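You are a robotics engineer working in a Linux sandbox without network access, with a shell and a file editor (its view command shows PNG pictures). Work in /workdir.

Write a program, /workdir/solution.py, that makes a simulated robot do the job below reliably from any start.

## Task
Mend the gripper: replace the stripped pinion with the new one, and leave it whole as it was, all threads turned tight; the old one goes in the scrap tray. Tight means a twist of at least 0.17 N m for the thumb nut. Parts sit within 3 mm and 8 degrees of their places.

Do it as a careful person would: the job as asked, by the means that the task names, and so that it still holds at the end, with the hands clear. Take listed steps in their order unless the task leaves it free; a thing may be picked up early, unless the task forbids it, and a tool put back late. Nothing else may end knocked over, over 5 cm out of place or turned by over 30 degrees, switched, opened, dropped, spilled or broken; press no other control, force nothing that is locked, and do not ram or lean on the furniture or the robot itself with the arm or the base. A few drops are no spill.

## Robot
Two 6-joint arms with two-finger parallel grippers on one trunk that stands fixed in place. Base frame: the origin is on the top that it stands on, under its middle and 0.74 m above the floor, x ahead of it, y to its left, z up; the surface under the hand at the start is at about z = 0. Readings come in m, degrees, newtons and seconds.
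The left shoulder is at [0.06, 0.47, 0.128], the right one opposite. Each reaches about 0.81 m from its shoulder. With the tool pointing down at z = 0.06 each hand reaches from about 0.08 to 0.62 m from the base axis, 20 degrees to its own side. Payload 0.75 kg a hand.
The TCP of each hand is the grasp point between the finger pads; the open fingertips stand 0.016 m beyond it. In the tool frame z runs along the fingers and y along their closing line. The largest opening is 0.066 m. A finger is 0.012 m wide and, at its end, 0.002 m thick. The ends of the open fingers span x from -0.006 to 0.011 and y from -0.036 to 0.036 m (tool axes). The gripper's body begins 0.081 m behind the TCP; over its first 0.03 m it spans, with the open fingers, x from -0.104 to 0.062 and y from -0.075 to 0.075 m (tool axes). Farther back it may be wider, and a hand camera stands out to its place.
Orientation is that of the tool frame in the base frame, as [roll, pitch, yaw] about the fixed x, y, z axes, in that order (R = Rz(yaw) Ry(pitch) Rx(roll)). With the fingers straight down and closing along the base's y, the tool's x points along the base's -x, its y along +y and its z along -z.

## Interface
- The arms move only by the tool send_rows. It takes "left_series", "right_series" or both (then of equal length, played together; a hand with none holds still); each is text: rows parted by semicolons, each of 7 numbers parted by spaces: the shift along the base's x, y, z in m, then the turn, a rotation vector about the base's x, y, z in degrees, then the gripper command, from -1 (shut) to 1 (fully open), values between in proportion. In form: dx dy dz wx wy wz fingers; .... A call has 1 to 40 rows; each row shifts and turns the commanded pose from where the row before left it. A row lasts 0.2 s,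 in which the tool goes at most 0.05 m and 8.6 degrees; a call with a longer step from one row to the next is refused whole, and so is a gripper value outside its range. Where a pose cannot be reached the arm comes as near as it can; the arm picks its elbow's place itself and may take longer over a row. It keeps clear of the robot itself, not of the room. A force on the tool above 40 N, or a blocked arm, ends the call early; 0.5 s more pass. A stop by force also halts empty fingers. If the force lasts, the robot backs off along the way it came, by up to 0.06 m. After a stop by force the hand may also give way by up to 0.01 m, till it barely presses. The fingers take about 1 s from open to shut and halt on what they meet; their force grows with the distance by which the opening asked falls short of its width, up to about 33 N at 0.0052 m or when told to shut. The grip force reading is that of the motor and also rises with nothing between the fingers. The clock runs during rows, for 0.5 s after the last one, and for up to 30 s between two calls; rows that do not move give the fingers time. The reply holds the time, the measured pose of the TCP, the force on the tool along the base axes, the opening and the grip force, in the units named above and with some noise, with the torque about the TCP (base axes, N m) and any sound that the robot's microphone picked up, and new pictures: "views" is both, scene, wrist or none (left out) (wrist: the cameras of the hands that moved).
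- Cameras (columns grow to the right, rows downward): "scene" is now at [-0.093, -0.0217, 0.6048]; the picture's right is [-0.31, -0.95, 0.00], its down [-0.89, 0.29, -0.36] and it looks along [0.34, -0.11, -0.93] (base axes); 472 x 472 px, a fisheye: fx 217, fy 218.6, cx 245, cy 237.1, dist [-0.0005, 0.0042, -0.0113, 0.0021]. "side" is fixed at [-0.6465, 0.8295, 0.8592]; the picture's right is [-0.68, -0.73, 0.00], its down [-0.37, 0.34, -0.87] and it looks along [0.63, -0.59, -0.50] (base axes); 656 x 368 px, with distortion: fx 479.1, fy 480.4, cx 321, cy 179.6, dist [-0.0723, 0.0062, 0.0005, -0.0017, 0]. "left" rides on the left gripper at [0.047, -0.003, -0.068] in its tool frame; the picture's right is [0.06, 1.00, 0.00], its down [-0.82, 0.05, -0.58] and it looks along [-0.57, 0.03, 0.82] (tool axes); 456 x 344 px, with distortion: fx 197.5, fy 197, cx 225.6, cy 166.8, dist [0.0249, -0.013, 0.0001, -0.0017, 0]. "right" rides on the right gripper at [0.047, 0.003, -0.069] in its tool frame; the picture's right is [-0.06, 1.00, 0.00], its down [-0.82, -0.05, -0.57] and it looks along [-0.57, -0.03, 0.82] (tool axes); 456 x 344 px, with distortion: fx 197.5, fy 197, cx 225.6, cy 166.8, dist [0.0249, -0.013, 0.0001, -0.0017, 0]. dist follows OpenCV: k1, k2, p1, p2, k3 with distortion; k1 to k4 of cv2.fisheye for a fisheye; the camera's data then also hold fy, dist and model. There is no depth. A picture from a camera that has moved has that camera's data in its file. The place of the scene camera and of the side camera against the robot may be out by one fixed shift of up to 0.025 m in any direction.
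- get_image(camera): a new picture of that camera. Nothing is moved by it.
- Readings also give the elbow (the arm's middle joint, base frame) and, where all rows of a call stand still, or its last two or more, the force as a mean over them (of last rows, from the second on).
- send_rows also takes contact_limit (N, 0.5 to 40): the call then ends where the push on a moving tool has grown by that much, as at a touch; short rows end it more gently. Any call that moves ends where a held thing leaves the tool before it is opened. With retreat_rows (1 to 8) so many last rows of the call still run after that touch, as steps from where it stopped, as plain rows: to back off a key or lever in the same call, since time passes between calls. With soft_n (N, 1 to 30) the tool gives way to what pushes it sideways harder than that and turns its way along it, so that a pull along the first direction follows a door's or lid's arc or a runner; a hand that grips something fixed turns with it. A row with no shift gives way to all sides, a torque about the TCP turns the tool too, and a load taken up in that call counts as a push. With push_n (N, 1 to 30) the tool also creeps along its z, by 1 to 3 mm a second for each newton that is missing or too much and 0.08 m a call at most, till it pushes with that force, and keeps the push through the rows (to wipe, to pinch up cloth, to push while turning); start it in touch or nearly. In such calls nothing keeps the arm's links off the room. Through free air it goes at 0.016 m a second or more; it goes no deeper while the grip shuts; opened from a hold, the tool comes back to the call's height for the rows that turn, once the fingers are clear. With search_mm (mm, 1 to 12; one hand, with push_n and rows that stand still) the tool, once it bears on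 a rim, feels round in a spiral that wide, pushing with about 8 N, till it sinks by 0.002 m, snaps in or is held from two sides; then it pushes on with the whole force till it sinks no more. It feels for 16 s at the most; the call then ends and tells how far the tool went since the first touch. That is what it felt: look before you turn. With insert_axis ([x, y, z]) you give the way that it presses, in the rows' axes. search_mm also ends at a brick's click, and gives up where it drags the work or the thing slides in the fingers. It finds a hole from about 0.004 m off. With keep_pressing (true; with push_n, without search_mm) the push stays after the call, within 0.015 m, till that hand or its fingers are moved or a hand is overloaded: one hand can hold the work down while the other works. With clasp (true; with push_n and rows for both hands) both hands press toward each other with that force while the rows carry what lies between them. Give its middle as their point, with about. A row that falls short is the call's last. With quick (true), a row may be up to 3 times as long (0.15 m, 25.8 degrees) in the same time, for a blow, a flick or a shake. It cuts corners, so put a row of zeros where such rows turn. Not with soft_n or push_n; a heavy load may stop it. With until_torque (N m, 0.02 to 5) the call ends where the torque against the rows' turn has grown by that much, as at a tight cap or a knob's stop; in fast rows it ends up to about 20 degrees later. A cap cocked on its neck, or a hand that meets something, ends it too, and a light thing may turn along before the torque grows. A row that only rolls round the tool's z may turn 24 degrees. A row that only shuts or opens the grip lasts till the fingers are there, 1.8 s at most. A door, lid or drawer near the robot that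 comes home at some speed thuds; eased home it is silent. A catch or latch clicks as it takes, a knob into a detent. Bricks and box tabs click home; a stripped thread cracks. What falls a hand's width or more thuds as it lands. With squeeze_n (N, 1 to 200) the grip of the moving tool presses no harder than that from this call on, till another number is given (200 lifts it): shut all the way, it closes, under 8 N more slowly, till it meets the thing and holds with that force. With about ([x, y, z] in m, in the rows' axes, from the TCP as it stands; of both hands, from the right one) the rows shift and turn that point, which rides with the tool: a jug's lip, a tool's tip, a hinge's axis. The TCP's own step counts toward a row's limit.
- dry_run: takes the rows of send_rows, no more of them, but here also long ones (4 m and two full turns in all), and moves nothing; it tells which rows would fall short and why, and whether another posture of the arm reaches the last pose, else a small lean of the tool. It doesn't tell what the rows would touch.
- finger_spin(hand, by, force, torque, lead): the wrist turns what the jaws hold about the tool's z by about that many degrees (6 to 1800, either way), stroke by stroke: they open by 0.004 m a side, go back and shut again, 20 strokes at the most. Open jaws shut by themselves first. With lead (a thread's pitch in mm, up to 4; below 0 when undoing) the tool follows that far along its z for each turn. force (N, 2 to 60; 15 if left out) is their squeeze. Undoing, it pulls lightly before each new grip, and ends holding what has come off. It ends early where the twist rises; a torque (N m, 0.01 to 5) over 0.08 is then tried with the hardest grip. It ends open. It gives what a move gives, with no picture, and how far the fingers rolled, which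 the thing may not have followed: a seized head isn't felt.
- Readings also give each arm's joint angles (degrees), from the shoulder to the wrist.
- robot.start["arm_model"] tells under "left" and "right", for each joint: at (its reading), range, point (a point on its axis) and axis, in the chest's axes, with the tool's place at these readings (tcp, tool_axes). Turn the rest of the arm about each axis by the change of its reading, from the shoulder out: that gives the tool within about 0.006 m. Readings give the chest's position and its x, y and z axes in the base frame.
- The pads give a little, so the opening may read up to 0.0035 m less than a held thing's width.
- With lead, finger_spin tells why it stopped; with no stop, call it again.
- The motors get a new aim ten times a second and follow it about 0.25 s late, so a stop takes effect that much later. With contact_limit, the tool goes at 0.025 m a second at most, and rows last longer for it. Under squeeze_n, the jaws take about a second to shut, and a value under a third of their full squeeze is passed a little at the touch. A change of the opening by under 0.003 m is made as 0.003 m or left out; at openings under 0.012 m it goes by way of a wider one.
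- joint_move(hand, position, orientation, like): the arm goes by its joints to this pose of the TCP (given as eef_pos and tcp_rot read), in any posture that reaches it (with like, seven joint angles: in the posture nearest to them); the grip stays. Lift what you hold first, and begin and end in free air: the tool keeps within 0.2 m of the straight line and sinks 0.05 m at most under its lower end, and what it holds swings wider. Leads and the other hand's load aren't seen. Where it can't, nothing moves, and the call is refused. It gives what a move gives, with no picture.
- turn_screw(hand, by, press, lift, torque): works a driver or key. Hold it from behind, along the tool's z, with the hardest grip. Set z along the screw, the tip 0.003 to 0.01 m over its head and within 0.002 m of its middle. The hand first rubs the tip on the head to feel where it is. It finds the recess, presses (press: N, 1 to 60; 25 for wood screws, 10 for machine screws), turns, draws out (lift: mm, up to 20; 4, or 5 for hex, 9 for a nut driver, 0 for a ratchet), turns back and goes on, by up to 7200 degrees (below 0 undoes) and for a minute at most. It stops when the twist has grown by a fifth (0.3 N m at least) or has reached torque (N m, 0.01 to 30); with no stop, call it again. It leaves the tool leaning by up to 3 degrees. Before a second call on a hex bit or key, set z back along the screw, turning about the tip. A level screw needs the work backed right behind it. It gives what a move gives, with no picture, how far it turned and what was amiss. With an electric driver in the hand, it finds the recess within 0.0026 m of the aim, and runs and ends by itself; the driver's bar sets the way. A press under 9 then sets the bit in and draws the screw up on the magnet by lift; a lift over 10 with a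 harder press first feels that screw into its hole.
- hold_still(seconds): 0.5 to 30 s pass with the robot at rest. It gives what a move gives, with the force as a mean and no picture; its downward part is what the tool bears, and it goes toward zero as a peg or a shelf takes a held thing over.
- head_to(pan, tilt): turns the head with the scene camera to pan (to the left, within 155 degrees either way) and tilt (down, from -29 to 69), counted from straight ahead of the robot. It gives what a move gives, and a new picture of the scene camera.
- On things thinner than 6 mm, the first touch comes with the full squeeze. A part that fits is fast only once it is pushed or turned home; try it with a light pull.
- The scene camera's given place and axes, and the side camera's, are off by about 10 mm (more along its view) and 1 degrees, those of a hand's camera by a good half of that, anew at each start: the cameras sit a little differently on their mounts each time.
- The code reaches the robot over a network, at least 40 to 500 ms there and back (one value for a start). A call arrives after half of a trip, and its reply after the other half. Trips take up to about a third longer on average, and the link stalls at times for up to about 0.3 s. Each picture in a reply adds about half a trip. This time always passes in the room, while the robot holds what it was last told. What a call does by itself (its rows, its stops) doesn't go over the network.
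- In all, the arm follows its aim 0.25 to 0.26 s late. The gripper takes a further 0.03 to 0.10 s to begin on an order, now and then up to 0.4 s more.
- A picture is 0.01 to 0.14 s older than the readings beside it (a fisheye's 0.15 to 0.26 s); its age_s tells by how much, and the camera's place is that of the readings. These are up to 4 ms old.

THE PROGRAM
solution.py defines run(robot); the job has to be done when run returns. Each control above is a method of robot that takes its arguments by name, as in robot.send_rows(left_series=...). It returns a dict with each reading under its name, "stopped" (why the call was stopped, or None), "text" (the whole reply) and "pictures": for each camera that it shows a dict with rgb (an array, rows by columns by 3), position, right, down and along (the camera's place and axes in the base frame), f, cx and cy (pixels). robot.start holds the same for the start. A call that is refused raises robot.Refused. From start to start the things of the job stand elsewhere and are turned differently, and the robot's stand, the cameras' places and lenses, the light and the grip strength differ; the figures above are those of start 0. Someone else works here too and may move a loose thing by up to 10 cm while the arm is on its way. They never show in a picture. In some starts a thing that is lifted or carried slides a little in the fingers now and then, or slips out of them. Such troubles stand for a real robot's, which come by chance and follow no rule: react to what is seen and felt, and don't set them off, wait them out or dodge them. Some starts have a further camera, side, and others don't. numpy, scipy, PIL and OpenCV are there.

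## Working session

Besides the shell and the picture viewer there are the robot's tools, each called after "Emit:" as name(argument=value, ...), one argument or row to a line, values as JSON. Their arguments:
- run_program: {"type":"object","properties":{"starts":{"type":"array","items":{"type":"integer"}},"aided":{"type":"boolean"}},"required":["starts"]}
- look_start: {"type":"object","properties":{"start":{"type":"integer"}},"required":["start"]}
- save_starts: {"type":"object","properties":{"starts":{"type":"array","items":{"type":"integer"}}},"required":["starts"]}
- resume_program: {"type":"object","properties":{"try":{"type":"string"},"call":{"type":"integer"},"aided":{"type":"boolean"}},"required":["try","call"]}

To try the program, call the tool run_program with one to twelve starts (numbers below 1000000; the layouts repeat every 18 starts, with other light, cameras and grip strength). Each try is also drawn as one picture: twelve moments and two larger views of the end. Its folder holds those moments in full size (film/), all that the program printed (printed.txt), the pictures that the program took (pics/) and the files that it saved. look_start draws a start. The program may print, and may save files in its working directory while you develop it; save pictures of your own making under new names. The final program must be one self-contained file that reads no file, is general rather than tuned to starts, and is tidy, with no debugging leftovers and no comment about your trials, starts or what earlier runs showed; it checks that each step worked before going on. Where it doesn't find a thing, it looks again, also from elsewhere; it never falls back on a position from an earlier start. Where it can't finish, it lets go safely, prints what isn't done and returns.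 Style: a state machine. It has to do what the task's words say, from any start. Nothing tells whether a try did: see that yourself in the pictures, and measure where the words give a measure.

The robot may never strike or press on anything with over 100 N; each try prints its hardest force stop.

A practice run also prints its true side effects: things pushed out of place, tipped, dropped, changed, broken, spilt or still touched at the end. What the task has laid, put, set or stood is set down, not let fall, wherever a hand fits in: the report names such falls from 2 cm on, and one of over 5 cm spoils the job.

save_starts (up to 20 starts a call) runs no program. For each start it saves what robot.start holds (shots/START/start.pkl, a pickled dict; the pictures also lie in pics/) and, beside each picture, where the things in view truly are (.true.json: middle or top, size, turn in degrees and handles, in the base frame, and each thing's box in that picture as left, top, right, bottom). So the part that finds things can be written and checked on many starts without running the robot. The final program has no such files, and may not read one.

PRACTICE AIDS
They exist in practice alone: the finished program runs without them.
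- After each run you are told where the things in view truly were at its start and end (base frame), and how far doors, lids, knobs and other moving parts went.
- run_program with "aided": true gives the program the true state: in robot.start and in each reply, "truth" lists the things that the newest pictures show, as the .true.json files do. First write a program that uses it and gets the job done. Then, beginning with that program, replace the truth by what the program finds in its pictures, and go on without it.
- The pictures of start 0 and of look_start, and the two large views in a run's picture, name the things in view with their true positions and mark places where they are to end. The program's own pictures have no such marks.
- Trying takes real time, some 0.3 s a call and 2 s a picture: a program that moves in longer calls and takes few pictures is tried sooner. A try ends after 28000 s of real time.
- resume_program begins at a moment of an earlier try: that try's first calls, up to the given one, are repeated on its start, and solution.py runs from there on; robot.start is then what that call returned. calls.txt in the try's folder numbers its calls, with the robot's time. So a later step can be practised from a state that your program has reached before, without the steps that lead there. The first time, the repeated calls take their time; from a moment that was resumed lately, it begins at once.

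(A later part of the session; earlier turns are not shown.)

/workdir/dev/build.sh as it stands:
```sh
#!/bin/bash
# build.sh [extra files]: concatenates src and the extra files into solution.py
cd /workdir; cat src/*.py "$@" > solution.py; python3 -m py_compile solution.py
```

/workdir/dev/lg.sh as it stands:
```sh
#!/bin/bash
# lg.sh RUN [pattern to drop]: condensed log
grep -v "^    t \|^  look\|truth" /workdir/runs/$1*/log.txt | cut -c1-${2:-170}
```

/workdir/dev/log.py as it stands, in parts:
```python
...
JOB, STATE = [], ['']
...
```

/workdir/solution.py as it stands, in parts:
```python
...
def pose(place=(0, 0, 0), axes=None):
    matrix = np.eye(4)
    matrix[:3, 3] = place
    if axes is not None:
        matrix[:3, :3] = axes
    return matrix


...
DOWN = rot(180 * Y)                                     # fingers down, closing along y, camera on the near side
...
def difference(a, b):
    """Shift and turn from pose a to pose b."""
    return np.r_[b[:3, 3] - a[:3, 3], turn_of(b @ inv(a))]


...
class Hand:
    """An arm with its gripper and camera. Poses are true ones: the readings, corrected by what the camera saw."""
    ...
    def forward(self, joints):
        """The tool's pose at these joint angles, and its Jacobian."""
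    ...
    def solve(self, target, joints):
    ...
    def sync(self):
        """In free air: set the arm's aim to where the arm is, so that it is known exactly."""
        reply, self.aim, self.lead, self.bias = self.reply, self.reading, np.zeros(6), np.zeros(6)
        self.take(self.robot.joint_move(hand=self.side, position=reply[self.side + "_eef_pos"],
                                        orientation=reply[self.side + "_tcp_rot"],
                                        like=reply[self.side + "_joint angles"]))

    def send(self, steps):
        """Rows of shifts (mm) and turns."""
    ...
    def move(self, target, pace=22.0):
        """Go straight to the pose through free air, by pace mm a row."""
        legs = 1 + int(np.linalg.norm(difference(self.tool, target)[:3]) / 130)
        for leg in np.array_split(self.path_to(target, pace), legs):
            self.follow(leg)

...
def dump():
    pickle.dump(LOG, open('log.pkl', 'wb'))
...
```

Emit:
run_program(
  starts=[100,101,102,103,104,105,106,107,108,109,110,111],
  aided=true,
)

```text
start 100: the program ran to its end; ended at 2060 s after 1084 calls; force stops 0; side effects: none; picture: runs/017_start100/film.png
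truly, at the start (base frame, m): new pinion middle [0.139, 0.24, 0.01], turned -126.0 degrees; bridge plate middle [0.14, -0.07, 0.11], turned -90.0 degrees; thumb nut middle [0.104, -0.07, 0.124], turned -90.0 degrees; thumb nut middle [0.176, -0.07, 0.124], turned -90.0 degrees; stripped pinion middle [0.14, -0.07, 0.084], turned -90.0 degrees; scrap tray top [0.185, -0.271, 0.004], turned -78.0 degrees; leaflet middle [0.345, 0.036, 0.133], turned -91.0 degrees; scrap tray middle [0.185, -0.271, 0.016], turned -78.0 degrees; peg stand middle [0.16, 0.17, 0.012], turned -90.0 degrees; light switch rocker middle [0.586, -0.586, 0.453], turned to 7.0 degrees (shut -7.0, open 7.0); second light switch rocker middle [0.586, -0.613, 0.453], turned to 7.0 degrees (shut -7.0, open 7.0)
truly, at the end (base frame, m): new pinion middle [0.14, -0.07, 0.084], turned -168.0 degrees; bridge plate middle [0.139, -0.07, 0.11], turned -90.0 degrees; thumb nut middle [0.104, -0.07, 0.124], turned -36.0 degrees; thumb nut middle [0.176, -0.07, 0.124], turned 91.0 degrees; stripped pinion middle [0.187, -0.267, 0.014], turned 5.0 degrees; scrap tray top [0.185, -0.27, 0.004], turned -78.0 degrees; scrap tray middle [0.185, -0.27, 0.016], turned -78.0 degrees; peg stand middle [0.16, 0.17, 0.012], turned -90.0 degrees; light switch rocker middle [0.586, -0.586, 0.453], turned to 7.0 degrees (shut -7.0, open 7.0); second light switch rocker middle [0.586, -0.613, 0.453], turned to 7.0 degrees (shut -7.0, open 7.0)
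truly, parts that move: light switch rocker turns from -7 (shut) to 7 (open) degrees: 7 at the start, 7 to 7 on the way, 7 at the end; second light switch rocker turns from -7 (shut) to 7 (open) degrees: 7 at the start, 7 to 7 on the way, 7 at the end
scrap: the scrap tray isn't seen
fit: the right arm was stopped: stopped in row 8 (right hand): the held thing left the tool; the commanded pose is now the measured one
left 0 looks 177 calls 1084 real 2221 cpu 40

start 101: the program ran to its end; ended at 2599 s after 1165 calls; force stops 0; side effects: none; picture: runs/017_start101/film.png
truly, at the start (base frame, m): new pinion middle [0.106, 0.169, 0.01], turned -171.0 degrees; bridge plate middle [0.14, 0.03, 0.11], turned -90.0 degrees; thumb nut middle [0.104, 0.03, 0.124], turned -90.0 degrees; thumb nut middle [0.176, 0.03, 0.124], turned -90.0 degrees; stripped pinion middle [0.14, 0.03, 0.084], turned -90.0 degrees; scrap tray top [0.075, -0.263, 0.004], turned -59.0 degrees; leaflet middle [0.394, 0.006, 0.133], turned -80.0 degrees; peg stand middle [0.16, 0.27, 0.012], turned -90.0 degrees; scrap tray middle [0.075, -0.263, 0.016], turned -59.0 degrees
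truly, at the end (base frame, m): new pinion middle [0.14, 0.03, 0.084], turned -168.0 degrees; bridge plate middle [0.14, 0.031, 0.11], turned -90.0 degrees; thumb nut middle [0.104, 0.03, 0.124], turned -93.0 degrees; thumb nut middle [0.176, 0.03, 0.124], turned -48.0 degrees; stripped pinion middle [0.073, -0.26, 0.014], turned -130.0 degrees; scrap tray top [0.075, -0.262, 0.004], turned -59.0 degrees; peg stand middle [0.16, 0.27, 0.012], turned -90.0 degrees; scrap tray middle [0.075, -0.262, 0.016], turned -59.0 degrees; light switch rocker middle [0.586, -0.486, 0.453], turned to 7.0 degrees (shut -7.0, open 7.0); second light switch rocker middle [0.586, -0.513, 0.453], turned to 7.0 degrees (shut -7.0, open 7.0)
truly, parts that move: light switch rocker turns from -7 (shut) to 7 (open) degrees: 7 at the start, 7 to 7 on the way, 7 at the end; second light switch rocker turns from -7 (shut) to 7 (open) degrees: 7 at the start, 7 to 7 on the way, 7 at the end
left 0 looks 168 calls 1165 real 2528 cpu 69

start 102: the program ran to its end; ended at 2048 s after 1049 calls; force stops 0; side effects: none; picture: runs/017_start102/film.png
truly, at the start (base frame, m): new pinion middle [0.07, 0.24, 0.01], turned 91.0 degrees; bridge plate middle [0.14, 0.03, 0.11], turned -90.0 degrees; thumb nut middle [0.104, 0.03, 0.124], turned -90.0 degrees; thumb nut middle [0.176, 0.03, 0.124], turned -90.0 degrees; stripped pinion middle [0.14, 0.03, 0.084], turned -90.0 degrees; scrap tray top [0.076, -0.236, 0.004], turned -113.0 degrees; leaflet middle [0.377, -0.021, 0.133], turned -79.0 degrees; peg stand middle [0.16, 0.27, 0.012], turned -90.0 degrees; scrap tray middle [0.076, -0.236, 0.016], turned -113.0 degrees
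truly, at the end (base frame, m): new pinion middle [0.14, 0.03, 0.084], turned 91.0 degrees; bridge plate middle [0.14, 0.03, 0.11], turned -90.0 degrees; thumb nut middle [0.104, 0.03, 0.124], turned -71.0 degrees; thumb nut middle [0.176, 0.03, 0.124], turned 160.0 degrees; stripped pinion middle [0.078, -0.236, 0.014], turned -50.0 degrees; scrap tray top [0.076, -0.236, 0.004], turned -113.0 degrees; peg stand middle [0.16, 0.27, 0.012], turned -90.0 degrees; scrap tray middle [0.076, -0.236, 0.016], turned -113.0 degrees; light switch rocker middle [0.586, -0.486, 0.453], turned to 7.0 degrees (shut -7.0, open 7.0); second light switch rocker middle [0.586, -0.513, 0.453], turned to 7.0 degrees (shut -7.0, open 7.0)
truly, parts that move: light switch rocker turns from -7 (shut) to 7 (open) degrees: 7 at the start, 7 to 7 on the way, 7 at the end; second light switch rocker turns from -7 (shut) to 7 (open) degrees: 7 at the start, 7 to 7 on the way, 7 at the end
left 0 looks 149 calls 1049 real 2178 cpu 42

start 103: the program ran to its end; ended at 2068 s after 1037 calls; force stops 0; side effects: none; picture: runs/017_start103/film.png
truly, at the start (base frame, m): new pinion middle [0.274, 0.192, 0.01], turned -156.0 degrees; bridge plate middle [0.19, -0.02, 0.11], turned -90.0 degrees; thumb nut middle [0.154, -0.02, 0.124], turned -90.0 degrees; thumb nut middle [0.226, -0.02, 0.124], turned -90.0 degrees; stripped pinion middle [0.19, -0.02, 0.084], turned -90.0 degrees; scrap tray top [0.104, -0.241, 0.004], turned -93.0 degrees; peg stand middle [0.21, 0.22, 0.012], turned -90.0 degrees; leaflet middle [0.497, -0.055, 0.133], turned -81.0 degrees; scrap tray middle [0.104, -0.241, 0.016], turned -93.0 degrees
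truly, at the end (base frame, m): new pinion middle [0.19, -0.02, 0.084], turned -114.0 degrees; bridge plate middle [0.191, -0.019, 0.11], turned -90.0 degrees; thumb nut middle [0.154, -0.02, 0.124], turned -25.0 degrees; thumb nut middle [0.226, -0.02, 0.124], turned 137.0 degrees; stripped pinion middle [0.104, -0.24, 0.014], turned -49.0 degrees; scrap tray top [0.104, -0.24, 0.004], turned -93.0 degrees; peg stand middle [0.21, 0.22, 0.012], turned -90.0 degrees; scrap tray middle [0.104, -0.24, 0.016], turned -93.0 degrees; light switch rocker middle [0.636, -0.536, 0.453], turned to 7.0 degrees (shut -7.0, open 7.0); second light switch rocker middle [0.636, -0.563, 0.453], turned to 7.0 degrees (shut -7.0, open 7.0)
truly, parts that move: light switch rocker turns from -7 (shut) to 7 (open) degrees: 7 at the start, 7 to 7 on the way, 7 at the end; second light switch rocker turns from -7 (shut) to 7 (open) degrees: 7 at the start, 7 to 7 on the way, 7 at the end
scrap: the scrap tray isn't seen
left 0 looks 157 calls 1037 real 2306 cpu 57

start 104: the program ran to its end; ended at 2376 s after 1232 calls; force stops 0; side effects: none; picture: runs/017_start104/film.png
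truly, at the start (base frame, m): new pinion middle [0.172, 0.264, 0.01], turned 22.0 degrees; bridge plate middle [0.14, -0.07, 0.11], turned -90.0 degrees; thumb nut middle [0.104, -0.07, 0.124], turned -90.0 degrees; thumb nut middle [0.176, -0.07, 0.124], turned -90.0 degrees; scrap tray top [0.048, -0.27, 0.004], turned -86.0 degrees; scrap tray middle [0.048, -0.27, 0.016], turned -86.0 degrees
truly, at the end (base frame, m): new pinion middle [0.14, -0.07, 0.084], turned 65.0 degrees; bridge plate middle [0.141, -0.07, 0.11], turned -90.0 degrees; thumb nut middle [0.104, -0.07, 0.124], turned -32.0 degrees; thumb nut middle [0.176, -0.07, 0.124], turned 152.0 degrees; stripped pinion middle [0.048, -0.269, 0.014], turned 9.0 degrees; scrap tray top [0.048, -0.27, 0.004], turned -86.0 degrees; scrap tray middle [0.048, -0.27, 0.016], turned -86.0 degrees; peg stand middle [0.16, 0.17, 0.012], turned -90.0 degrees; light switch rocker middle [0.586, -0.586, 0.453], turned to 7.0 degrees (shut -7.0, open 7.0); second light switch rocker middle [0.586, -0.613, 0.453], turned to 7.0 degrees (shut -7.0, open 7.0)
truly, parts that move: light switch rocker turns from -7 (shut) to 7 (open) degrees: 7 at the start, 7 to 7 on the way, 7 at the end; second light switch rocker turns from -7 (shut) to 7 (open) degrees: 7 at the start, 7 to 7 on the way, 7 at the end
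fit: the new pinion doesn't go on
fit: the new pinion doesn't go on
left 0 looks 221 calls 1232 real 2485 cpu 61

start 105: the program ran to its end; ended at 2108 s after 1148 calls; force stops 0; side effects: none; picture: runs/017_start105/film.png
truly, at the start (base frame, m): new pinion middle [0.229, 0.228, 0.01], turned -108.0 degrees; bridge plate middle [0.14, -0.07, 0.11], turned -90.0 degrees; thumb nut middle [0.104, -0.07, 0.124], turned -90.0 degrees; thumb nut middle [0.176, -0.07, 0.124], turned -90.0 degrees; scrap tray top [0.04, -0.23, 0.004], turned -114.0 degrees; leaflet middle [0.417, -0.05, 0.133], turned -81.0 degrees; peg stand middle [0.16, 0.17, 0.012], turned -90.0 degrees; scrap tray middle [0.04, -0.23, 0.016], turned -114.0 degrees; light switch rocker middle [0.586, -0.586, 0.453], turned to 7.0 degrees (shut -7.0, open 7.0)
truly, at the end (base frame, m): new pinion middle [0.14, -0.07, 0.084], turned -65.0 degrees; bridge plate middle [0.14, -0.07, 0.11], turned -90.0 degrees; thumb nut middle [0.104, -0.07, 0.124], turned -83.0 degrees; thumb nut middle [0.176, -0.07, 0.124], turned 99.0 degrees; stripped pinion middle [0.04, -0.233, 0.014], turned -48.0 degrees; scrap tray top [0.04, -0.229, 0.004], turned -114.0 degrees; peg stand middle [0.16, 0.17, 0.012], turned -90.0 degrees; scrap tray middle [0.04, -0.229, 0.016], turned -114.0 degrees; light switch rocker middle [0.586, -0.586, 0.453], turned to 7.0 degrees (shut -7.0, open 7.0); second light switch rocker middle [0.586, -0.613, 0.453], turned to 7.0 degrees (shut -7.0, open 7.0)
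truly, parts that move: light switch rocker turns from -7 (shut) to 7 (open) degrees: 7 at the start, 7 to 7 on the way, 7 at the end; second light switch rocker turns from -7 (shut) to 7 (open) degrees: 7 at the start, 7 to 7 on the way, 7 at the end
fit: the new pinion doesn't go on
pick_up: the bridge plate isn't where it was
left 0 looks 182 calls 1148 real 2376 cpu 39

start 106: the program ran to its end; ended at 1811 s after 1013 calls; force stops 0; side effects: none; picture: runs/017_start106/film.png
truly, at the start (base frame, m): new pinion middle [0.314, 0.184, 0.01], turned -168.0 degrees; bridge plate middle [0.19, -0.02, 0.11], turned -90.0 degrees; thumb nut middle [0.154, -0.02, 0.124], turned -90.0 degrees; thumb nut middle [0.226, -0.02, 0.124], turned -90.0 degrees; scrap tray top [0.175, -0.232, 0.004], turned -98.0 degrees; leaflet middle [0.409, -0.104, 0.133], turned -85.0 degrees; peg stand middle [0.21, 0.22, 0.012], turned -90.0 degrees; scrap tray middle [0.175, -0.232, 0.016], turned -98.0 degrees
truly, at the end (base frame, m): new pinion middle [0.19, -0.02, 0.084], turned 64.0 degrees; brass bush middle [0.19, -0.02, 0.1], turned -90.0 degrees; bridge plate middle [0.191, -0.02, 0.11], turned -90.0 degrees; thumb nut middle [0.154, -0.02, 0.124], turned -45.0 degrees; thumb nut middle [0.226, -0.02, 0.124], turned -60.0 degrees; stripped pinion middle [0.174, -0.233, 0.014], turned -132.0 degrees; scrap tray top [0.176, -0.232, 0.004], turned -98.0 degrees; scrap tray middle [0.176, -0.232, 0.016], turned -98.0 degrees; peg stand middle [0.21, 0.22, 0.012], turned -90.0 degrees; leaflet middle [0.409, -0.104, 0.133], turned -85.0 degrees; light switch rocker middle [0.636, -0.536, 0.453], turned to 7.0 degrees (shut -7.0, open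 7.0); second light switch rocker middle [0.636, -0.563, 0.453], turned to 7.0 degrees (shut -7.0, open 7.0)
truly, parts that move: light switch rocker turns from -7 (shut) to 7 (open) degrees: 7 at the start, 7 to 7 on the way, 7 at the end; second light switch rocker turns from -7 (shut) to 7 (open) degrees: 7 at the start, 7 to 7 on the way, 7 at the end
scrap: the scrap tray isn't seen
left 0 looks 159 calls 1013 real 2014 cpu 45

start 107: the program ran to its end; ended at 2272 s after 1194 calls; force stops 0; side effects: none; picture: runs/017_start107/film.png
truly, at the start (base frame, m): new pinion middle [0.284, 0.333, 0.01], turned -128.0 degrees; bridge plate middle [0.19, 0.03, 0.11], turned -90.0 degrees; thumb nut middle [0.154, 0.03, 0.124], turned -90.0 degrees; thumb nut middle [0.226, 0.03, 0.124], turned -90.0 degrees; scrap tray top [0.182, -0.272, 0.004], turned -103.0 degrees; peg stand middle [0.21, 0.27, 0.012], turned -90.0 degrees; leaflet middle [0.488, 0.039, 0.133], turned -91.0 degrees; scrap tray middle [0.182, -0.272, 0.016], turned -103.0 degrees
truly, at the end (base frame, m): new pinion middle [0.284, 0.333, 0.01], turned -128.0 degrees; bridge plate middle [0.19, 0.03, 0.11], turned -90.0 degrees; thumb nut middle [0.178, -0.01, 0.088], turned 134.0 degrees; thumb nut middle [0.137, -0.121, 0.01], turned -86.0 degrees; scrap tray top [0.182, -0.272, 0.004], turned -103.0 degrees; peg stand middle [0.21, 0.27, 0.012], turned -90.0 degrees; scrap tray middle [0.182, -0.272, 0.016], turned -103.0 degrees; light switch rocker middle [0.636, -0.486, 0.453], turned to 7.0 degrees (shut -7.0, open 7.0); second light switch rocker middle [0.636, -0.513, 0.453], turned to 7.0 degrees (shut -7.0, open 7.0)
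truly, parts that move: light switch rocker turns from -7 (shut) to 7 (open) degrees: 7 at the start, 7 to 7 on the way, 7 at the end; second light switch rocker turns from -7 (shut) to 7 (open) degrees: 7 at the start, 7 to 7 on the way, 7 at the end
unscrew: the far thumb nut doesn't come off
unscrew: the near thumb nut isn't on its stud
pick_up: the near thumb nut isn't where it was
pick_up: the near thumb nut isn't where it was
pick_up: the near thumb nut isn't where it was
pick_up: the near thumb nut isn't where it was
pick_up: the near thumb nut isn't where it was
pick_up: the near thumb nut isn't where it was
pick_up: the near thumb nut isn't found
pick_up: the near thumb nut isn't where it was
Not done: the near thumb nut is still to be taken off.
Not done: the bridge plate is still to be taken off.
Not done: the bush is still to be taken off.
Not done: the stripped pinion is still to be put in the scrap tray.
Not done: the new pinion is still to be fitted.
Not done: the bush is still to be fitted.
Not done: the bridge plate is still to be fitted.
Not done: the far thumb nut is still to be fitted.
Not done: the near thumb nut is still to be fitted.
left 9 looks 184 calls 1194 real 2152 cpu 122

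start 108: the program ran to its end; ended at 2045 s after 1095 calls; force stops 0; side effects: none; picture: runs/017_start108/film.png
truly, at the start (base frame, m): new pinion middle [0.196, 0.231, 0.01], turned -20.0 degrees; bridge plate middle [0.14, -0.07, 0.11], turned -90.0 degrees; thumb nut middle [0.104, -0.07, 0.124], turned -90.0 degrees; thumb nut middle [0.176, -0.07, 0.124], turned -90.0 degrees; stripped pinion middle [0.14, -0.07, 0.084], turned -90.0 degrees; scrap tray top [0.082, -0.23, 0.004], turned -118.0 degrees; leaflet middle [0.431, -0.004, 0.133], turned -80.0 degrees; peg stand middle [0.16, 0.17, 0.012], turned -90.0 degrees; scrap tray middle [0.082, -0.23, 0.016], turned -118.0 degrees; light switch rocker middle [0.586, -0.586, 0.453], turned to 7.0 degrees (shut -7.0, open 7.0)
truly, at the end (base frame, m): new pinion middle [0.14, -0.07, 0.084], turned -65.0 degrees; brass bush middle [0.14, -0.07, 0.1], turned -78.0 degrees; bridge plate middle [0.14, -0.069, 0.11], turned -90.0 degrees; thumb nut middle [0.104, -0.07, 0.124], turned -41.0 degrees; thumb nut middle [0.176, -0.07, 0.124], turned 143.0 degrees; stripped pinion middle [0.082, -0.229, 0.014], turned -111.0 degrees; scrap tray top [0.082, -0.23, 0.004], turned -118.0 degrees; scrap tray middle [0.082, -0.23, 0.016], turned -118.0 degrees; peg stand middle [0.16, 0.17, 0.012], turned -90.0 degrees; light switch rocker middle [0.586, -0.586, 0.453], turned to 7.0 degrees (shut -7.0, open 7.0); second light switch rocker middle [0.586, -0.613, 0.453], turned to 7.0 degrees (shut -7.0, open 7.0)
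truly, parts that move: light switch rocker turns from -7 (shut) to 7 (open) degrees: 7 at the start, 7 to 7 on the way, 7 at the end; second light switch rocker turns from -7 (shut) to 7 (open) degrees: 7 at the start, 7 to 7 on the way, 7 at the end
left 0 looks 165 calls 1095 real 2225 cpu 56

start 109: the program ran to its end; ended at 2049 s after 1032 calls; force stops 0; side effects: none; picture: runs/017_start109/film.png
truly, at the start (base frame, m): new pinion middle [0.26, 0.109, 0.01], turned -78.0 degrees; brass bush middle [0.14, 0.03, 0.1], turned -90.0 degrees; bridge plate middle [0.14, 0.03, 0.11], turned -90.0 degrees; thumb nut middle [0.104, 0.03, 0.124], turned -90.0 degrees; thumb nut middle [0.176, 0.03, 0.124], turned -90.0 degrees; stripped pinion middle [0.14, 0.03, 0.084], turned -90.0 degrees; scrap tray top [0.153, -0.272, 0.004], turned -56.0 degrees; leaflet middle [0.44, 0.159, 0.133], turned -102.0 degrees; peg stand middle [0.16, 0.27, 0.012], turned -90.0 degrees; scrap tray middle [0.153, -0.272, 0.016], turned -56.0 degrees
truly, at the end (base frame, m): new pinion middle [0.14, 0.03, 0.084], turned -167.0 degrees; brass bush middle [0.14, 0.03, 0.1], turned -76.0 degrees; bridge plate middle [0.139, 0.029, 0.11], turned -90.0 degrees; thumb nut middle [0.104, 0.03, 0.124], turned 143.0 degrees; thumb nut middle [0.176, 0.03, 0.124], turned 132.0 degrees; stripped pinion middle [0.156, -0.269, 0.014], turned -50.0 degrees; scrap tray top [0.153, -0.271, 0.004], turned -56.0 degrees; scrap tray middle [0.153, -0.271, 0.016], turned -56.0 degrees; peg stand middle [0.16, 0.27, 0.012], turned -90.0 degrees; light switch rocker middle [0.586, -0.486, 0.453], turned to 7.0 degrees (shut -7.0, open 7.0); leaflet middle [0.44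, 0.159, 0.133], turned -102.0 degrees; second light switch rocker middle [0.586, -0.513, 0.453], turned to 7.0 degrees (shut -7.0, open 7.0)
truly, parts that move: light switch rocker turns from -7 (shut) to 7 (open) degrees: 7 at the start, 7 to 7 on the way, 7 at the end; second light switch rocker turns from -7 (shut) to 7 (open) degrees: 7 at the start, 7 to 7 on the way, 7 at the end
left 0 looks 150 calls 1032 real 2171 cpu 50

start 110: the program ran to its end; ended at 2397 s after 1340 calls; force stops 0; side effects: none; picture: runs/017_start110/film.png
truly, at the start (base frame, m): new pinion middle [0.291, 0.056, 0.017], turned 42.0 degrees; bridge plate middle [0.19, -0.02, 0.11], turned -90.0 degrees; thumb nut middle [0.154, -0.02, 0.124], turned -90.0 degrees; thumb nut middle [0.226, -0.02, 0.124], turned -90.0 degrees; scrap tray top [0.103, -0.177, 0.004], turned -121.0 degrees; peg stand middle [0.274, 0.108, 0.012], turned -106.0 degrees; leaflet middle [0.49, 0.022, 0.133], turned -98.0 degrees; scrap tray middle [0.103, -0.177, 0.016], turned -121.0 degrees
truly, at the end (base frame, m): new pinion middle [0.19, -0.02, 0.084], turned 64.0 degrees; bridge plate middle [0.191, -0.019, 0.11], turned -90.0 degrees; thumb nut middle [0.154, -0.02, 0.124], turned -48.0 degrees; thumb nut middle [0.226, -0.02, 0.124], turned 92.0 degrees; stripped pinion middle [0.104, -0.173, 0.014], turned -51.0 degrees; scrap tray top [0.104, -0.176, 0.004], turned -121.0 degrees; scrap tray middle [0.104, -0.176, 0.016], turned -121.0 degrees; peg stand middle [0.274, 0.108, 0.012], turned -106.0 degrees; light switch rocker middle [0.636, -0.536, 0.453], turned to 7.0 degrees (shut -7.0, open 7.0); second light switch rocker middle [0.636, -0.563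, 0.453], turned to 7.0 degrees (shut -7.0, open 7.0)
truly, parts that move: light switch rocker turns from -7 (shut) to 7 (open) degrees: 7 at the start, 7 to 7 on the way, 7 at the end; second light switch rocker turns from -7 (shut) to 7 (open) degrees: 7 at the start, 7 to 7 on the way, 7 at the end
pick_up: the new pinion isn't where it was
pick_up: the far thumb nut isn't where it was
tighten: the near thumb nut doesn't get tight
left 0 looks 183 calls 1340 real 2501 cpu 63

start 111: the program ran to its end; ended at 2103 s after 1016 calls; force stops 0; side effects: none; picture: runs/017_start111/film.png
truly, at the start (base frame, m): new pinion middle [0.286, 0.071, 0.01], turned 100.0 degrees; bridge plate middle [0.19, -0.02, 0.11], turned -90.0 degrees; thumb nut middle [0.154, -0.02, 0.124], turned -90.0 degrees; thumb nut middle [0.226, -0.02, 0.124], turned -90.0 degrees; stripped pinion middle [0.19, -0.02, 0.084], turned -90.0 degrees; scrap tray top [0.3, -0.323, 0.004], turned -98.0 degrees; scrap tray middle [0.3, -0.323, 0.016], turned -98.0 degrees; leaflet middle [0.49, -0.075, 0.133], turned -94.0 degrees; peg stand middle [0.21, 0.22, 0.012], turned -90.0 degrees; light switch rocker middle [0.636, -0.536, 0.453], turned to 7.0 degrees (shut -7.0, open 7.0)
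truly, at the end (base frame, m): new pinion middle [0.19, -0.02, 0.084], turned -13.0 degrees; bridge plate middle [0.19, -0.019, 0.11], turned -90.0 degrees; thumb nut middle [0.154, -0.02, 0.124], turned -98.0 degrees; thumb nut middle [0.226, -0.02, 0.124], turned -30.0 degrees; stripped pinion middle [0.304, -0.322, 0.014], turned -49.0 degrees; scrap tray top [0.3, -0.323, 0.004], turned -98.0 degrees; scrap tray middle [0.3, -0.323, 0.016], turned -98.0 degrees; peg stand middle [0.21, 0.22, 0.012], turned -90.0 degrees; light switch rocker middle [0.636, -0.536, 0.453], turned to 7.0 degrees (shut -7.0, open 7.0); second light switch rocker middle [0.636, -0.563, 0.453], turned to 7.0 degrees (shut -7.0, open 7.0)
truly, parts that move: light switch rocker turns from -7 (shut) to 7 (open) degrees: 7 at the start, 7 to 7 on the way, 7 at the end; second light switch rocker turns from -7 (shut) to 7 (open) degrees: 7 at the start, 7 to 7 on the way, 7 at the end
scrap: the scrap tray isn't seen
left 0 looks 168 calls 1016 real 2337 cpu 58
```

```bash
cd /workdir; dev/lg.sh 017_start107 150 | grep -v "^    track" | awk '/see_on_pin/{printf "%s ", $(NF-1); next} {print}' | head -60
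```

```text
STATE 0 survey far thumb nut loose t 0.0 calls 2
STATE 1 register far thumb nut loose t 16.3 calls 14
    spot new pinion True [((0.91), 316), ((0.18), 63), ((0.14), 49)] 4 at [284.67 336.09  -2.23] tilt 0.8 yaw 63.5 0.2s
STATE 2 take_off far thumb nut loose t 50.1 calls 29
STATE 3 unscrew far thumb nut loose t 73.3 calls 43
-0.57 -0.10 0.29 0.77 1.14 1.68 2.27 2.51 3.07 3.51 4.08 4.75 5.18 4.90 4.99 5.23 5.32 5.18 5.14 5.30 5.12 5.09 5.15 5.17 4.87 5.13 TROUBLE unscrew Trouble("the far thumb nut doesn't come off")
STATE 4 recover far thumb nut loose t 550.6 calls 253
STATE 5 locate far thumb nut loose t 557.6 calls 257
5.79 STATE 6 take_off far thumb nut loose t 565.6 calls 261
STATE 7 unscrew far thumb nut loose t 572.7 calls 267
5.17 5.42 STATE 8 lift far thumb nut loose t 610.2 calls 285
STATE 9 carry far thumb nut loose t 614.1 calls 287
    see_hold far thumb nut True [((0.65), 77)] 1 hold [ 1.41 -0.01 23.37] [ -0.22   0.29 -86.44] 0.0s
STATE 10 park far thumb nut loose t 614.1 calls 288
    see_hold far thumb nut True [((0.65), 76)] 1 hold [ 1.05 -0.13 23.52] [  0.34  -0.4  -86.41] 0.0s
    see_again far thumb nut True [((0.78), 135)] 1 at [ 137.29 -120.76   -3.69] tilt 1.0 yaw 179.9 0.0s
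STATE 11 take_off near thumb nut loose t 646.7 calls 307
STATE 12 unscrew near thumb nut loose t 666.1 calls 318
-0.28 -0.24 0.19 0.52 0.93 1.62 2.04 2.42 3.11 3.59 4.02 4.59 4.95 5.12 5.12 TROUBLE unscrew Trouble("the near thumb nut isn't on its stud")
STATE 13 recover near thumb nut loose t 930.1 calls 433
STATE 14 locate near thumb nut loose t 942.3 calls 436
5.12 STATE 15 pick_up near thumb nut loose t 949.9 calls 440
    spot near thumb nut False [((0.19), 41), ((0.18), 31), ((0.16), 34)] 9 at [154.08  26.66 114.  ] tilt 0.0 yaw -0.1 0.2s
    spot near thumb nut False [((0.17), 29), ((0.17), 29), ((0.16), 29)] 36 at [154.08  26.66 114.  ] tilt 0.0 yaw -0.1 0.7s
    spot near thumb nut False [((0.2), 35), ((0.19), 33), ((0.18), 32)] 36 at [154.08  26.66 114.  ] tilt 0.0 yaw -0.1 0.7s
    spot near thumb nut False [((0.6), 50), ((0.52), 45), ((0.44), 44)] 36 at [154.08  26.66 114.  ] tilt 0.0 yaw -0.1 0.6s
    spot near thumb nut False [((0.41), 72), ((0.37), 46), ((0.35), 75)] 27 at [154.08  26.66 114.  ] tilt 0.0 yaw -0.1 0.6s
    spot near thumb nut False [((0.4), 58), ((0.38), 49), ((0.37), 54)] 36 at [154.08  26.66 114.  ] tilt 0.0 yaw -0.1 0.7s
    spot near thumb nut False [((0.23), 36), ((0.23), 32), ((0.21), 45)] 18 at [154.08  26.66 114.  ] tilt 0.0 yaw -0.1 0.4s
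    spot near thumb nut False [((0.79), 33), ((0.78), 28), ((0.75), 33)] 27 at [154.08  26.66 114.  ] tilt 0.0 yaw -0.1 0.5s
    spot near thumb nut False [((0.42), 38), ((0.39), 33), ((0.39), 36)] 36 at [154.08  26.66 114.  ] tilt 0.0 yaw -0.1 0.6s
    spot near thumb nut False [((0.48), 25), ((0.48), 29), ((0.39), 22)] 36 at [154.08  26.66 114.  ] tilt 0.0 yaw -0.1 0.8s
    spot near thumb nut False [((0.32), 39), ((0.32), 28), ((0.31), 30)] 36 at [154.08  26.66 114.  ] tilt 0.0 yaw -0.1 0.7s
    spot near thumb nut False [((0.27), 47), ((0.24), 51), ((0.24), 44)] 27 at [154.08  26.66 114.  ] tilt 0.0 yaw -0.1 0.5s
    spot near thumb nut False [((0.39), 68), ((0.38), 73), ((0.37), 78)] 36 at [154.08  26.66 114.  ] tilt 0.0 yaw -0.1 0.7s
    spot near thumb nut False [((0.52), 46), ((0.49), 36), ((0.43), 57)] 27 at [154.08  26.66 114.  ] tilt 0.0 yaw -0.1 0.6s
    spot near thumb nut False [((0.28), 34), ((0.28), 34), ((0.21), 28)] 36 at [154.08  26.66 114.  ] tilt 0.0 yaw -0.1 0.7s
    spot near thumb nut False [((0.16), 28), ((0.16), 28), ((0.15), 27)] 27 at [154.08  26.66 114.  ] tilt 0.0 yaw -0.1 0.6s
    spot near thumb nut False [((0.17), 30), ((0.16), 28), ((0.16), 28)] 36 at [154.08  26.66 114.  ] tilt 0.0 yaw -0.1 0.7s
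    spot near thumb nut False [((0.46), 67), ((0.45), 94), ((0.44), 79)] 36 at [154.08  26.66 114.  ] tilt 0.0 yaw -0.1 0.8s
    spot near thumb nut True [((0.63), 113), ((0.6), 111), ((0.56), 110)] 36 at [282.77 324.23   1.1 ] tilt 17.1 yaw 90.4 0.8s
    see_again near thumb nut False [((0.25), 44)] 1 at [282.77 324.23   1.1 ] tilt 17.1 yaw 90.4 0.0s
TROUBLE pick_up Trouble("the near thumb nut isn't where it was")
STATE 16 recover near thumb nut loose t 1189.7 calls 577
STATE 17 locate near thumb nut loose t 1196.6 calls 580
STATE 18 pick_up near thumb nut loose t 1196.6 calls 580
    see_again near thumb nut False [((0.34), 52)] 1 at [282.77 324.23   1.1 ] tilt 17.1 yaw 90.4 0.0s
    spot near thumb nut False [((0.14), 13), ((0.1), 10), ((0.06), 11)] 18 at [282.77 324.23   1.1 ] tilt 17.1 yaw 90.4 0.4s
    see_again near thumb nut False [(0.0, 0)] 1 at [282.77 324.23   1.1 ] tilt 17.1 yaw 90.4 0.0s
    spot near thumb nut False [((0.28), 50), ((0.27), 47), ((0.27), 47)] 36 at [282.77 324.23   1.1 ] tilt 17.1 yaw 90.4 0.8s
    see_again near thumb nut False [(0.0, 0)] 1 at [282.77 324.23   1.1 ] tilt 17.1 yaw 90.4 0.0s
    spot near thumb nut False [((0.42), 44), ((0.38), 41), ((0.33), 58)] 36 at [282.77 324.23   1.1 ] tilt 17.1 yaw 90.4 0.8s
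    see_again near thumb nut False [((0.41), 25)] 1 at [282.77 324.23   1.1 ] tilt 17.1 yaw 90.4 0.0s
    spot near thumb nut False [((0.44), 58), ((0.4), 55), ((0.4), 56)] 36 at [282.77 324.23   1.1 ] tilt 17.1 yaw 90.4 0.8s
    see_again near thumb nut False [(0.0, 0)] 1 at [282.77 324.23   1.1 ] tilt 17.1 yaw 90.4 0.0s
    spot near thumb nut False [] 0 at [282.77 324.23   1.1 ] tilt 17.1 yaw 90.4 0.0s
    see_again near thumb nut False [(0.0, 0)] 1 at [282.77 324.23   1.1 ] tilt 17.1 yaw 90.4 0.0s
    spot near thumb nut False [((0.37), 54), ((0.33), 69), ((0.32), 67)] 27 at [282.77 324.23   1.1 ] tilt 17.1 yaw 90.4 0.7s
    see_again near thumb nut False [((0.31), 55)] 1 at [282.77 324.23   1.1 ] tilt 17.1 yaw 90.4 0.0s
    spot near thumb nut False [((0.04), 4), ((0.04), 4), ((0.04), 4)] 18 at [282.77 324.23   1.1 ] tilt 17.1 yaw 90.4 0.4s
```

```bash
cd /workdir; cat > dev/seg.sh <<'E'
#!/bin/bash
# seg.sh RUN fromState toState [name pattern for truth]: the log between two STATE numbers
awk "/^STATE $2 /{f=1} /^STATE $3 /{f=0} f" /workdir/runs/$1/log.txt | python3 -c "
import sys,re,ast
pat=sys.argv[1]
for l in sys.stdin:
    l=l.rstrip()
    if l.strip().startswith('truth'):
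        t=[x for x in ast.literal_eval(l.strip()[6:]) if pat and pat in x[0]]
        if t: print('    T',*[f'{x[1]} {x[2]} {x[3]}' for x in t])
    elif l.strip().startswith('look'): print(l.split(' t ')[0],end='')
    else: print(re.sub(r' gf [\d.]+| q5 [-\d.]+|np.float64','',l)[:150])
" "$4"
E
chmod +x dev/seg.sh; dev/seg.sh 017_start107 12 14 thumb | tail -34
```

```text
    t 880.8 r p [154.4  25.6 139.9] r [ -0.1  -0.  -78.8] gap 23.5 F [0.6, 4.6, 2.3] tw -0.00
    t 884.8 r p [154.1  27.  141.2] r [ -0.6   0.5 101.2] gap 23.5 F [-2.1, -5.2, -0.2] tw -0.04
    t 886.2 r p [153.9  25.7 148.3] r [ -1.5   0.4 101.2] gap 23.5 F [-4.4, -20.9, -5.9] tw 0.08
    t 887.6 r p [153.7  25.8 148.5] r [ -1.5   0.5 101.2] gap 33.7 F [-5.3, -19.6, -6.5] tw 0.00
    t 891.4 r p [153.8  26.7 138.5] r [ -0.6  -0.8 -78.9] gap 33.7 F [3.7, 17.2, 4.6] tw 0.02
  look 59 right    T [154, 30, 130] -86.0 0 [137, -121, 10] -86.0 0
    track  True [((0.56), 652), ((0.28), 289), ((0.21), 291)] 3 err [ 0.13 -0.32 -1.5 ] [-0.48 -3.19  2.59] 0.3s
    see_on_pin near thumb nut True [((0.7), 121), ((0.69), 120), ((0.69), 120)] 3 rise 4.95 0.1s
    t 894.5 r p [152.7  24.1 139.3] r [ -0.1  -0.1 -78.4] gap 33.7 F [-3.3, -14.0, -6.5] tw -0.03
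    t 897.2 r p [154.4  26.9 142.9] r [  0.4   0.1 -78.8] gap 33.7 F [0.0, -0.9, -1.4] tw -0.02
    t 898.8 r p [154.2  26.9 142.9] r [  0.4   0.2 -78.9] gap 23.1 F [2.6, 14.7, 5.4] tw -0.03
    t 902.8 r p [154.9  23.  146.2] r [ -1.4   0.9 100.9] gap 22.4 F [-2.7, -18.5, -0.4] tw -0.06
    t 904.2 r p [155.1  23.  153.7] r [ -1.9   1.  101. ] gap 22.7 F [-4.4, -21.5, -6.2] tw 0.09
    t 905.6 r p [155.2  23.1 153.7] r [ -2.    1.  101.1] gap 33.7 F [-2.1, -9.9, -1.1] tw 0.02
    t 909.4 r p [155.8  24.  146.9] r [ -1.1  -1.2 -79.2] gap 33.7 F [3.2, 14.0, 2.8] tw 0.08
  look 60 right    T [154, 30, 130] 81.0 0 [137, -121, 10] -86.0 0
    track  True [((0.6), 656), ((0.26), 317), ((0.26), 262)] 3 err [ 0.27 -0.35 -1.27] [-0.41 -2.98  2.46] 0.3s
    see_on_pin near thumb nut True [((0.76), 130), ((0.75), 129), ((0.74), 128)] 3 rise 5.12 0.1s
    t 912.6 r p [155.9  26.  142.1] r [ -0.    0.  -78.8] gap 33.7 F [-1.3, -5.9, -3.1] tw 0.01
    t 915.2 r p [153.   26.6 141.2] r [  0.    0.1 -78.8] gap 33.7 F [-0.3, -0.6, 0.8] tw -0.02
    t 917.8 r p [154.2  26.  139.7] r [ -0.    0.  -78.8] gap 33.7 F [-2.0, -14.6, -6.2] tw 0.03
    t 919.4 r p [154.4  26.1 140. ] r [  0.   -0.1 -78.8] gap 23.8 F [-2.1, -12.1, 0.3] tw 0.00
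    t 923.5 r p [154.6  26.  145.2] r [ -0.8   0.4 100.5] gap 23.8 F [-3.0, -15.7, -4.2] tw -0.02
    t 924.9 r p [154.8  25.1 153.4] r [ -1.2   0.6 100.6] gap 23.8 F [-4.7, -21.6, -6.3] tw 0.06
    t 926.3 r p [155.   25.2 153.4] r [ -1.4   0.5 100.6] gap 33.9 F [-1.6, -9.7, -0.2] tw 0.02
    t 930.1 r p [153.7  27.7 146.6] r [ -0.2  -0.7 -79. ] gap 33.9 F [2.7, 14.4, 5.0] tw 0.05
  look 61 right    T [178, -10, 88] 134.0 159 [137, -121, 10] -86.0 0
    track  True [((0.49), 576), ((0.49), 576), ((0.28), 298)] 57 err [ 0.03 -1.17 -1.33] [-0.18 -3.32  2.89] 6.3s
    see_on_pin near thumb nut False [((0.14), 24), ((0.09), 15), ((0.09), 15)] 3 rise 5.12 0.1s
TROUBLE unscrew Trouble("the near thumb nut isn't on its stud")
STATE 13 recover near thumb nut loose t 930.1 calls 433
    t 938.0 r p [153.3  26.7 147.1] r [  0.2  -1.  -78.6] gap 33.9 F [-2.6, -14.6, -7.0] tw 0.04
    t 941.5 r p [153.   27.2 206. ] r [  0.3  -1.  -78.7] gap 33.9 F [-1.5, -6.1, -2.2] tw 0.02
    t 942.3 r p [153.1  27.2 202.9] r [ -0.   -1.3 -78.7] gap 33.9 F [-1.2, -2.1, 2.5] tw -0.03
```

```bash
cd /workdir; cp solution.py dev/sol017.py; cat > dev/exp4.py <<'E'

import pickle
np.set_printoptions(precision=2, suppress=True, linewidth=200)
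def run(robot):
    rec = []
    h = Hand(robot, "right"); h.sync()
    def go(q, n=5, rest=3, tag=''):
        q0 = h.solve(h.aim, h.joints); aim = h.aim; steps = []
        for s in np.arange(1, n + 1) / n:
            new = h.forward(q0 + s * (q - q0))[0]; steps.append(difference(aim, new)); aim = new
        h.send(steps + [np.zeros(6)] * rest)
        note(tag)
    def note(tag):
        rec.append((tag, h.reply['t'], h.solve(h.aim, h.joints), h.joints.copy(), h.reply['right_wrist_force'], h.reading[:3, 3].copy()))
    for place in ((150, 0, 215), (220, -280, 120)):
        h.move(pose((*place[:2], 230), DOWN)); h.move(pose(place, DOWN))
        q = h.solve(h.aim, h.joints); A = np.array([1.5, -2.5, -2, 2, 2, 2])
        for k in range(2):
            go(q + A, tag='up'); h.send([np.zeros(6)] * 3); note('wait'); h.send([np.zeros(6)] * 15); note('wait')
            go(q - A, tag='down'); h.send([np.zeros(6)] * 3); note('wait'); h.send([np.zeros(6)] * 15); note('wait')
        for s in np.r_[np.linspace(-1, 0.6, 9)[1:], np.linspace(0.6, -1, 9)[1:]]:
            go(q + s * A, n=2, tag='step')
    pickle.dump(rec, open('rec.pkl', 'wb'))
E
dev/build.sh dev/exp4.py
```

```text
(no output)
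```

Emit:
run_program(
  starts=[107,100,101,104,105,110],
  aided=true,
)

```text
start 107: the program ran to its end; ended at 124 s after 65 calls; force stops 0; side effects: none; picture: runs/018_start107/film.png
truly, at the start (base frame, m): new pinion middle [0.284, 0.333, 0.01], turned -128.0 degrees; bridge plate middle [0.19, 0.03, 0.11], turned -90.0 degrees; thumb nut middle [0.154, 0.03, 0.124], turned -90.0 degrees; thumb nut middle [0.226, 0.03, 0.124], turned -90.0 degrees; scrap tray top [0.182, -0.272, 0.004], turned -103.0 degrees; peg stand middle [0.21, 0.27, 0.012], turned -90.0 degrees; leaflet middle [0.488, 0.039, 0.133], turned -91.0 degrees; scrap tray middle [0.182, -0.272, 0.016], turned -103.0 degrees
truly, at the end (base frame, m): new pinion middle [0.284, 0.333, 0.01], turned -128.0 degrees; bridge plate middle [0.19, 0.03, 0.11], turned -90.0 degrees; thumb nut middle [0.154, 0.03, 0.124], turned -90.0 degrees; thumb nut middle [0.226, 0.03, 0.124], turned -90.0 degrees; scrap tray top [0.182, -0.272, 0.004], turned -103.0 degrees; scrap tray middle [0.182, -0.272, 0.016], turned -103.0 degrees; peg stand middle [0.21, 0.27, 0.012], turned -90.0 degrees; leaflet middle [0.488, 0.039, 0.133], turned -91.0 degrees

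start 100: the program crashed; ended at 10 s after 6 calls; force stops 1, the hardest at 40 N; side effects: none; picture: runs/018_start100/film.png
truly, at the start (base frame, m): new pinion middle [0.139, 0.24, 0.01], turned -126.0 degrees; bridge plate middle [0.14, -0.07, 0.11], turned -90.0 degrees; thumb nut middle [0.104, -0.07, 0.124], turned -90.0 degrees; thumb nut middle [0.176, -0.07, 0.124], turned -90.0 degrees; stripped pinion middle [0.14, -0.07, 0.084], turned -90.0 degrees; scrap tray top [0.185, -0.271, 0.004], turned -78.0 degrees; leaflet middle [0.345, 0.036, 0.133], turned -91.0 degrees; scrap tray middle [0.185, -0.271, 0.016], turned -78.0 degrees; peg stand middle [0.16, 0.17, 0.012], turned -90.0 degrees; light switch rocker middle [0.586, -0.586, 0.453], turned to 7.0 degrees (shut -7.0, open 7.0); second light switch rocker middle [0.586, -0.613, 0.453], turned to 7.0 degrees (shut -7.0, open 7.0)
truly, at the end (base frame, m): new pinion middle [0.139, 0.24, 0.01], turned -126.0 degrees; bridge plate middle [0.14, -0.07, 0.11], turned -90.0 degrees; thumb nut middle [0.104, -0.07, 0.124], turned -90.0 degrees; thumb nut middle [0.176, -0.07, 0.124], turned -90.0 degrees; stripped pinion middle [0.14, -0.07, 0.084], turned -90.0 degrees; scrap tray top [0.185, -0.271, 0.004], turned -78.0 degrees; leaflet middle [0.345, 0.036, 0.133], turned -91.0 degrees; peg stand middle [0.16, 0.17, 0.012], turned -90.0 degrees; scrap tray middle [0.185, -0.271, 0.016], turned -78.0 degrees
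truly, parts that move: light switch rocker turns from -7 (shut) to 7 (open) degrees: 7 at the start, 7 to 7 on the way, 7 at the end; second light switch rocker turns from -7 (shut) to 7 (open) degrees: 7 at the start, 7 to 7 on the way, 7 at the end
Traceback (most recent call last):
  File "solution.py", line 1585, in run
    h.move(pose((*place[:2], 230), DOWN)); h.move(pose(place, DOWN))
    ~~~~~~^^^^^^^^^^^^^^^^^^^^^^^^^^^^^^^
  File "solution.py", line 653, in move
    self.follow(leg)
    ~~~~~~~~~~~^^^^^
  File "solution.py", line 645, in follow
    self.send(batch)
    ~~~~~~~~~^^^^^^^
  File "solution.py", line 628, in send
    raise Trouble(f"the {self.side} arm was stopped: {self.stopped}")
<run_path>.Trouble: the right arm was stopped: stopped in row 5 (right hand): the force on the tool passed its limit at 40 N (the readings are from after the stop) (hand on the other arm); the commanded pose is now the measured one

start 101: the program ran to its end; ended at 144 s after 65 calls; force stops 0; side effects: none; picture: runs/018_start101/film.png
truly, at the start (base frame, m): new pinion middle [0.106, 0.169, 0.01], turned -171.0 degrees; bridge plate middle [0.14, 0.03, 0.11], turned -90.0 degrees; thumb nut middle [0.104, 0.03, 0.124], turned -90.0 degrees; thumb nut middle [0.176, 0.03, 0.124], turned -90.0 degrees; stripped pinion middle [0.14, 0.03, 0.084], turned -90.0 degrees; scrap tray top [0.075, -0.263, 0.004], turned -59.0 degrees; leaflet middle [0.394, 0.006, 0.133], turned -80.0 degrees; peg stand middle [0.16, 0.27, 0.012], turned -90.0 degrees; scrap tray middle [0.075, -0.263, 0.016], turned -59.0 degrees
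truly, at the end (base frame, m): new pinion middle [0.106, 0.169, 0.01], turned -171.0 degrees; bridge plate middle [0.14, 0.03, 0.11], turned -90.0 degrees; thumb nut middle [0.104, 0.03, 0.124], turned -90.0 degrees; thumb nut middle [0.176, 0.03, 0.124], turned -90.0 degrees; stripped pinion middle [0.14, 0.03, 0.084], turned -90.0 degrees; scrap tray top [0.075, -0.263, 0.004], turned -59.0 degrees; scrap tray middle [0.075, -0.263, 0.016], turned -59.0 degrees; leaflet middle [0.394, 0.006, 0.133], turned -80.0 degrees; peg stand middle [0.16, 0.27, 0.012], turned -90.0 degrees

start 104: the program ran to its end; ended at 136 s after 66 calls; force stops 0; side effects: none; picture: runs/018_start104/film.png
truly, at the start (base frame, m): new pinion middle [0.172, 0.264, 0.01], turned 22.0 degrees; bridge plate middle [0.14, -0.07, 0.11], turned -90.0 degrees; thumb nut middle [0.104, -0.07, 0.124], turned -90.0 degrees; thumb nut middle [0.176, -0.07, 0.124], turned -90.0 degrees; scrap tray top [0.048, -0.27, 0.004], turned -86.0 degrees; scrap tray middle [0.048, -0.27, 0.016], turned -86.0 degrees
truly, at the end (base frame, m): new pinion middle [0.172, 0.264, 0.01], turned 22.0 degrees; bridge plate middle [0.14, -0.07, 0.11], turned -90.0 degrees; thumb nut middle [0.104, -0.07, 0.124], turned -90.0 degrees; thumb nut middle [0.176, -0.07, 0.124], turned -90.0 degrees; scrap tray top [0.048, -0.27, 0.004], turned -86.0 degrees; scrap tray middle [0.048, -0.27, 0.016], turned -86.0 degrees; leaflet middle [0.339, 0.021, 0.133], turned -98.0 degrees

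start 105: the program crashed; ended at 7 s after 5 calls; force stops 1, the hardest at 40 N; side effects: none; picture: runs/018_start105/film.png
truly, at the start (base frame, m): new pinion middle [0.229, 0.228, 0.01], turned -108.0 degrees; bridge plate middle [0.14, -0.07, 0.11], turned -90.0 degrees; thumb nut middle [0.104, -0.07, 0.124], turned -90.0 degrees; thumb nut middle [0.176, -0.07, 0.124], turned -90.0 degrees; scrap tray top [0.04, -0.23, 0.004], turned -114.0 degrees; leaflet middle [0.417, -0.05, 0.133], turned -81.0 degrees; peg stand middle [0.16, 0.17, 0.012], turned -90.0 degrees; scrap tray middle [0.04, -0.23, 0.016], turned -114.0 degrees; light switch rocker middle [0.586, -0.586, 0.453], turned to 7.0 degrees (shut -7.0, open 7.0)
truly, at the end (base frame, m): new pinion middle [0.229, 0.228, 0.01], turned -108.0 degrees; bridge plate middle [0.14, -0.07, 0.11], turned -90.0 degrees; thumb nut middle [0.104, -0.07, 0.124], turned -90.0 degrees; thumb nut middle [0.176, -0.07, 0.124], turned -90.0 degrees; scrap tray top [0.04, -0.23, 0.004], turned -114.0 degrees; leaflet middle [0.417, -0.05, 0.133], turned -81.0 degrees; peg stand middle [0.16, 0.17, 0.012], turned -90.0 degrees; scrap tray middle [0.04, -0.23, 0.016], turned -114.0 degrees
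truly, parts that move: light switch rocker turns from -7 (shut) to 7 (open) degrees: 7 at the start, 7 to 7 on the way, 7 at the end
Traceback (most recent call last):
  File "solution.py", line 1585, in run
    h.move(pose((*place[:2], 230), DOWN)); h.move(pose(place, DOWN))
    ~~~~~~^^^^^^^^^^^^^^^^^^^^^^^^^^^^^^^
  File "solution.py", line 653, in move
    self.follow(leg)
    ~~~~~~~~~~~^^^^^
  File "solution.py", line 645, in follow
    self.send(batch)
    ~~~~~~~~~^^^^^^^
  File "solution.py", line 628, in send
    raise Trouble(f"the {self.side} arm was stopped: {self.stopped}")
<run_path>.Trouble: the right arm was stopped: stopped in row 5 (right hand): the force on the tool passed its limit at 40 N (the readings are from after the stop) (hand on the other arm); the commanded pose is now the measured one

start 110: the program ran to its end; ended at 121 s after 65 calls; force stops 0; side effects: none; picture: runs/018_start110/film.png
truly, at the start (base frame, m): new pinion middle [0.291, 0.056, 0.017], turned 42.0 degrees; bridge plate middle [0.19, -0.02, 0.11], turned -90.0 degrees; thumb nut middle [0.154, -0.02, 0.124], turned -90.0 degrees; thumb nut middle [0.226, -0.02, 0.124], turned -90.0 degrees; scrap tray top [0.103, -0.177, 0.004], turned -121.0 degrees; peg stand middle [0.274, 0.108, 0.012], turned -106.0 degrees; leaflet middle [0.49, 0.022, 0.133], turned -98.0 degrees; scrap tray middle [0.103, -0.177, 0.016], turned -121.0 degrees
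truly, at the end (base frame, m): new pinion middle [0.291, 0.056, 0.017], turned 42.0 degrees; bridge plate middle [0.19, -0.02, 0.11], turned -90.0 degrees; thumb nut middle [0.154, -0.02, 0.124], turned -90.0 degrees; thumb nut middle [0.226, -0.02, 0.124], turned -90.0 degrees; scrap tray top [0.103, -0.177, 0.004], turned -121.0 degrees; scrap tray middle [0.103, -0.177, 0.016], turned -121.0 degrees; peg stand middle [0.274, 0.108, 0.012], turned -106.0 degrees; leaflet middle [0.49, 0.022, 0.133], turned -98.0 degrees
```

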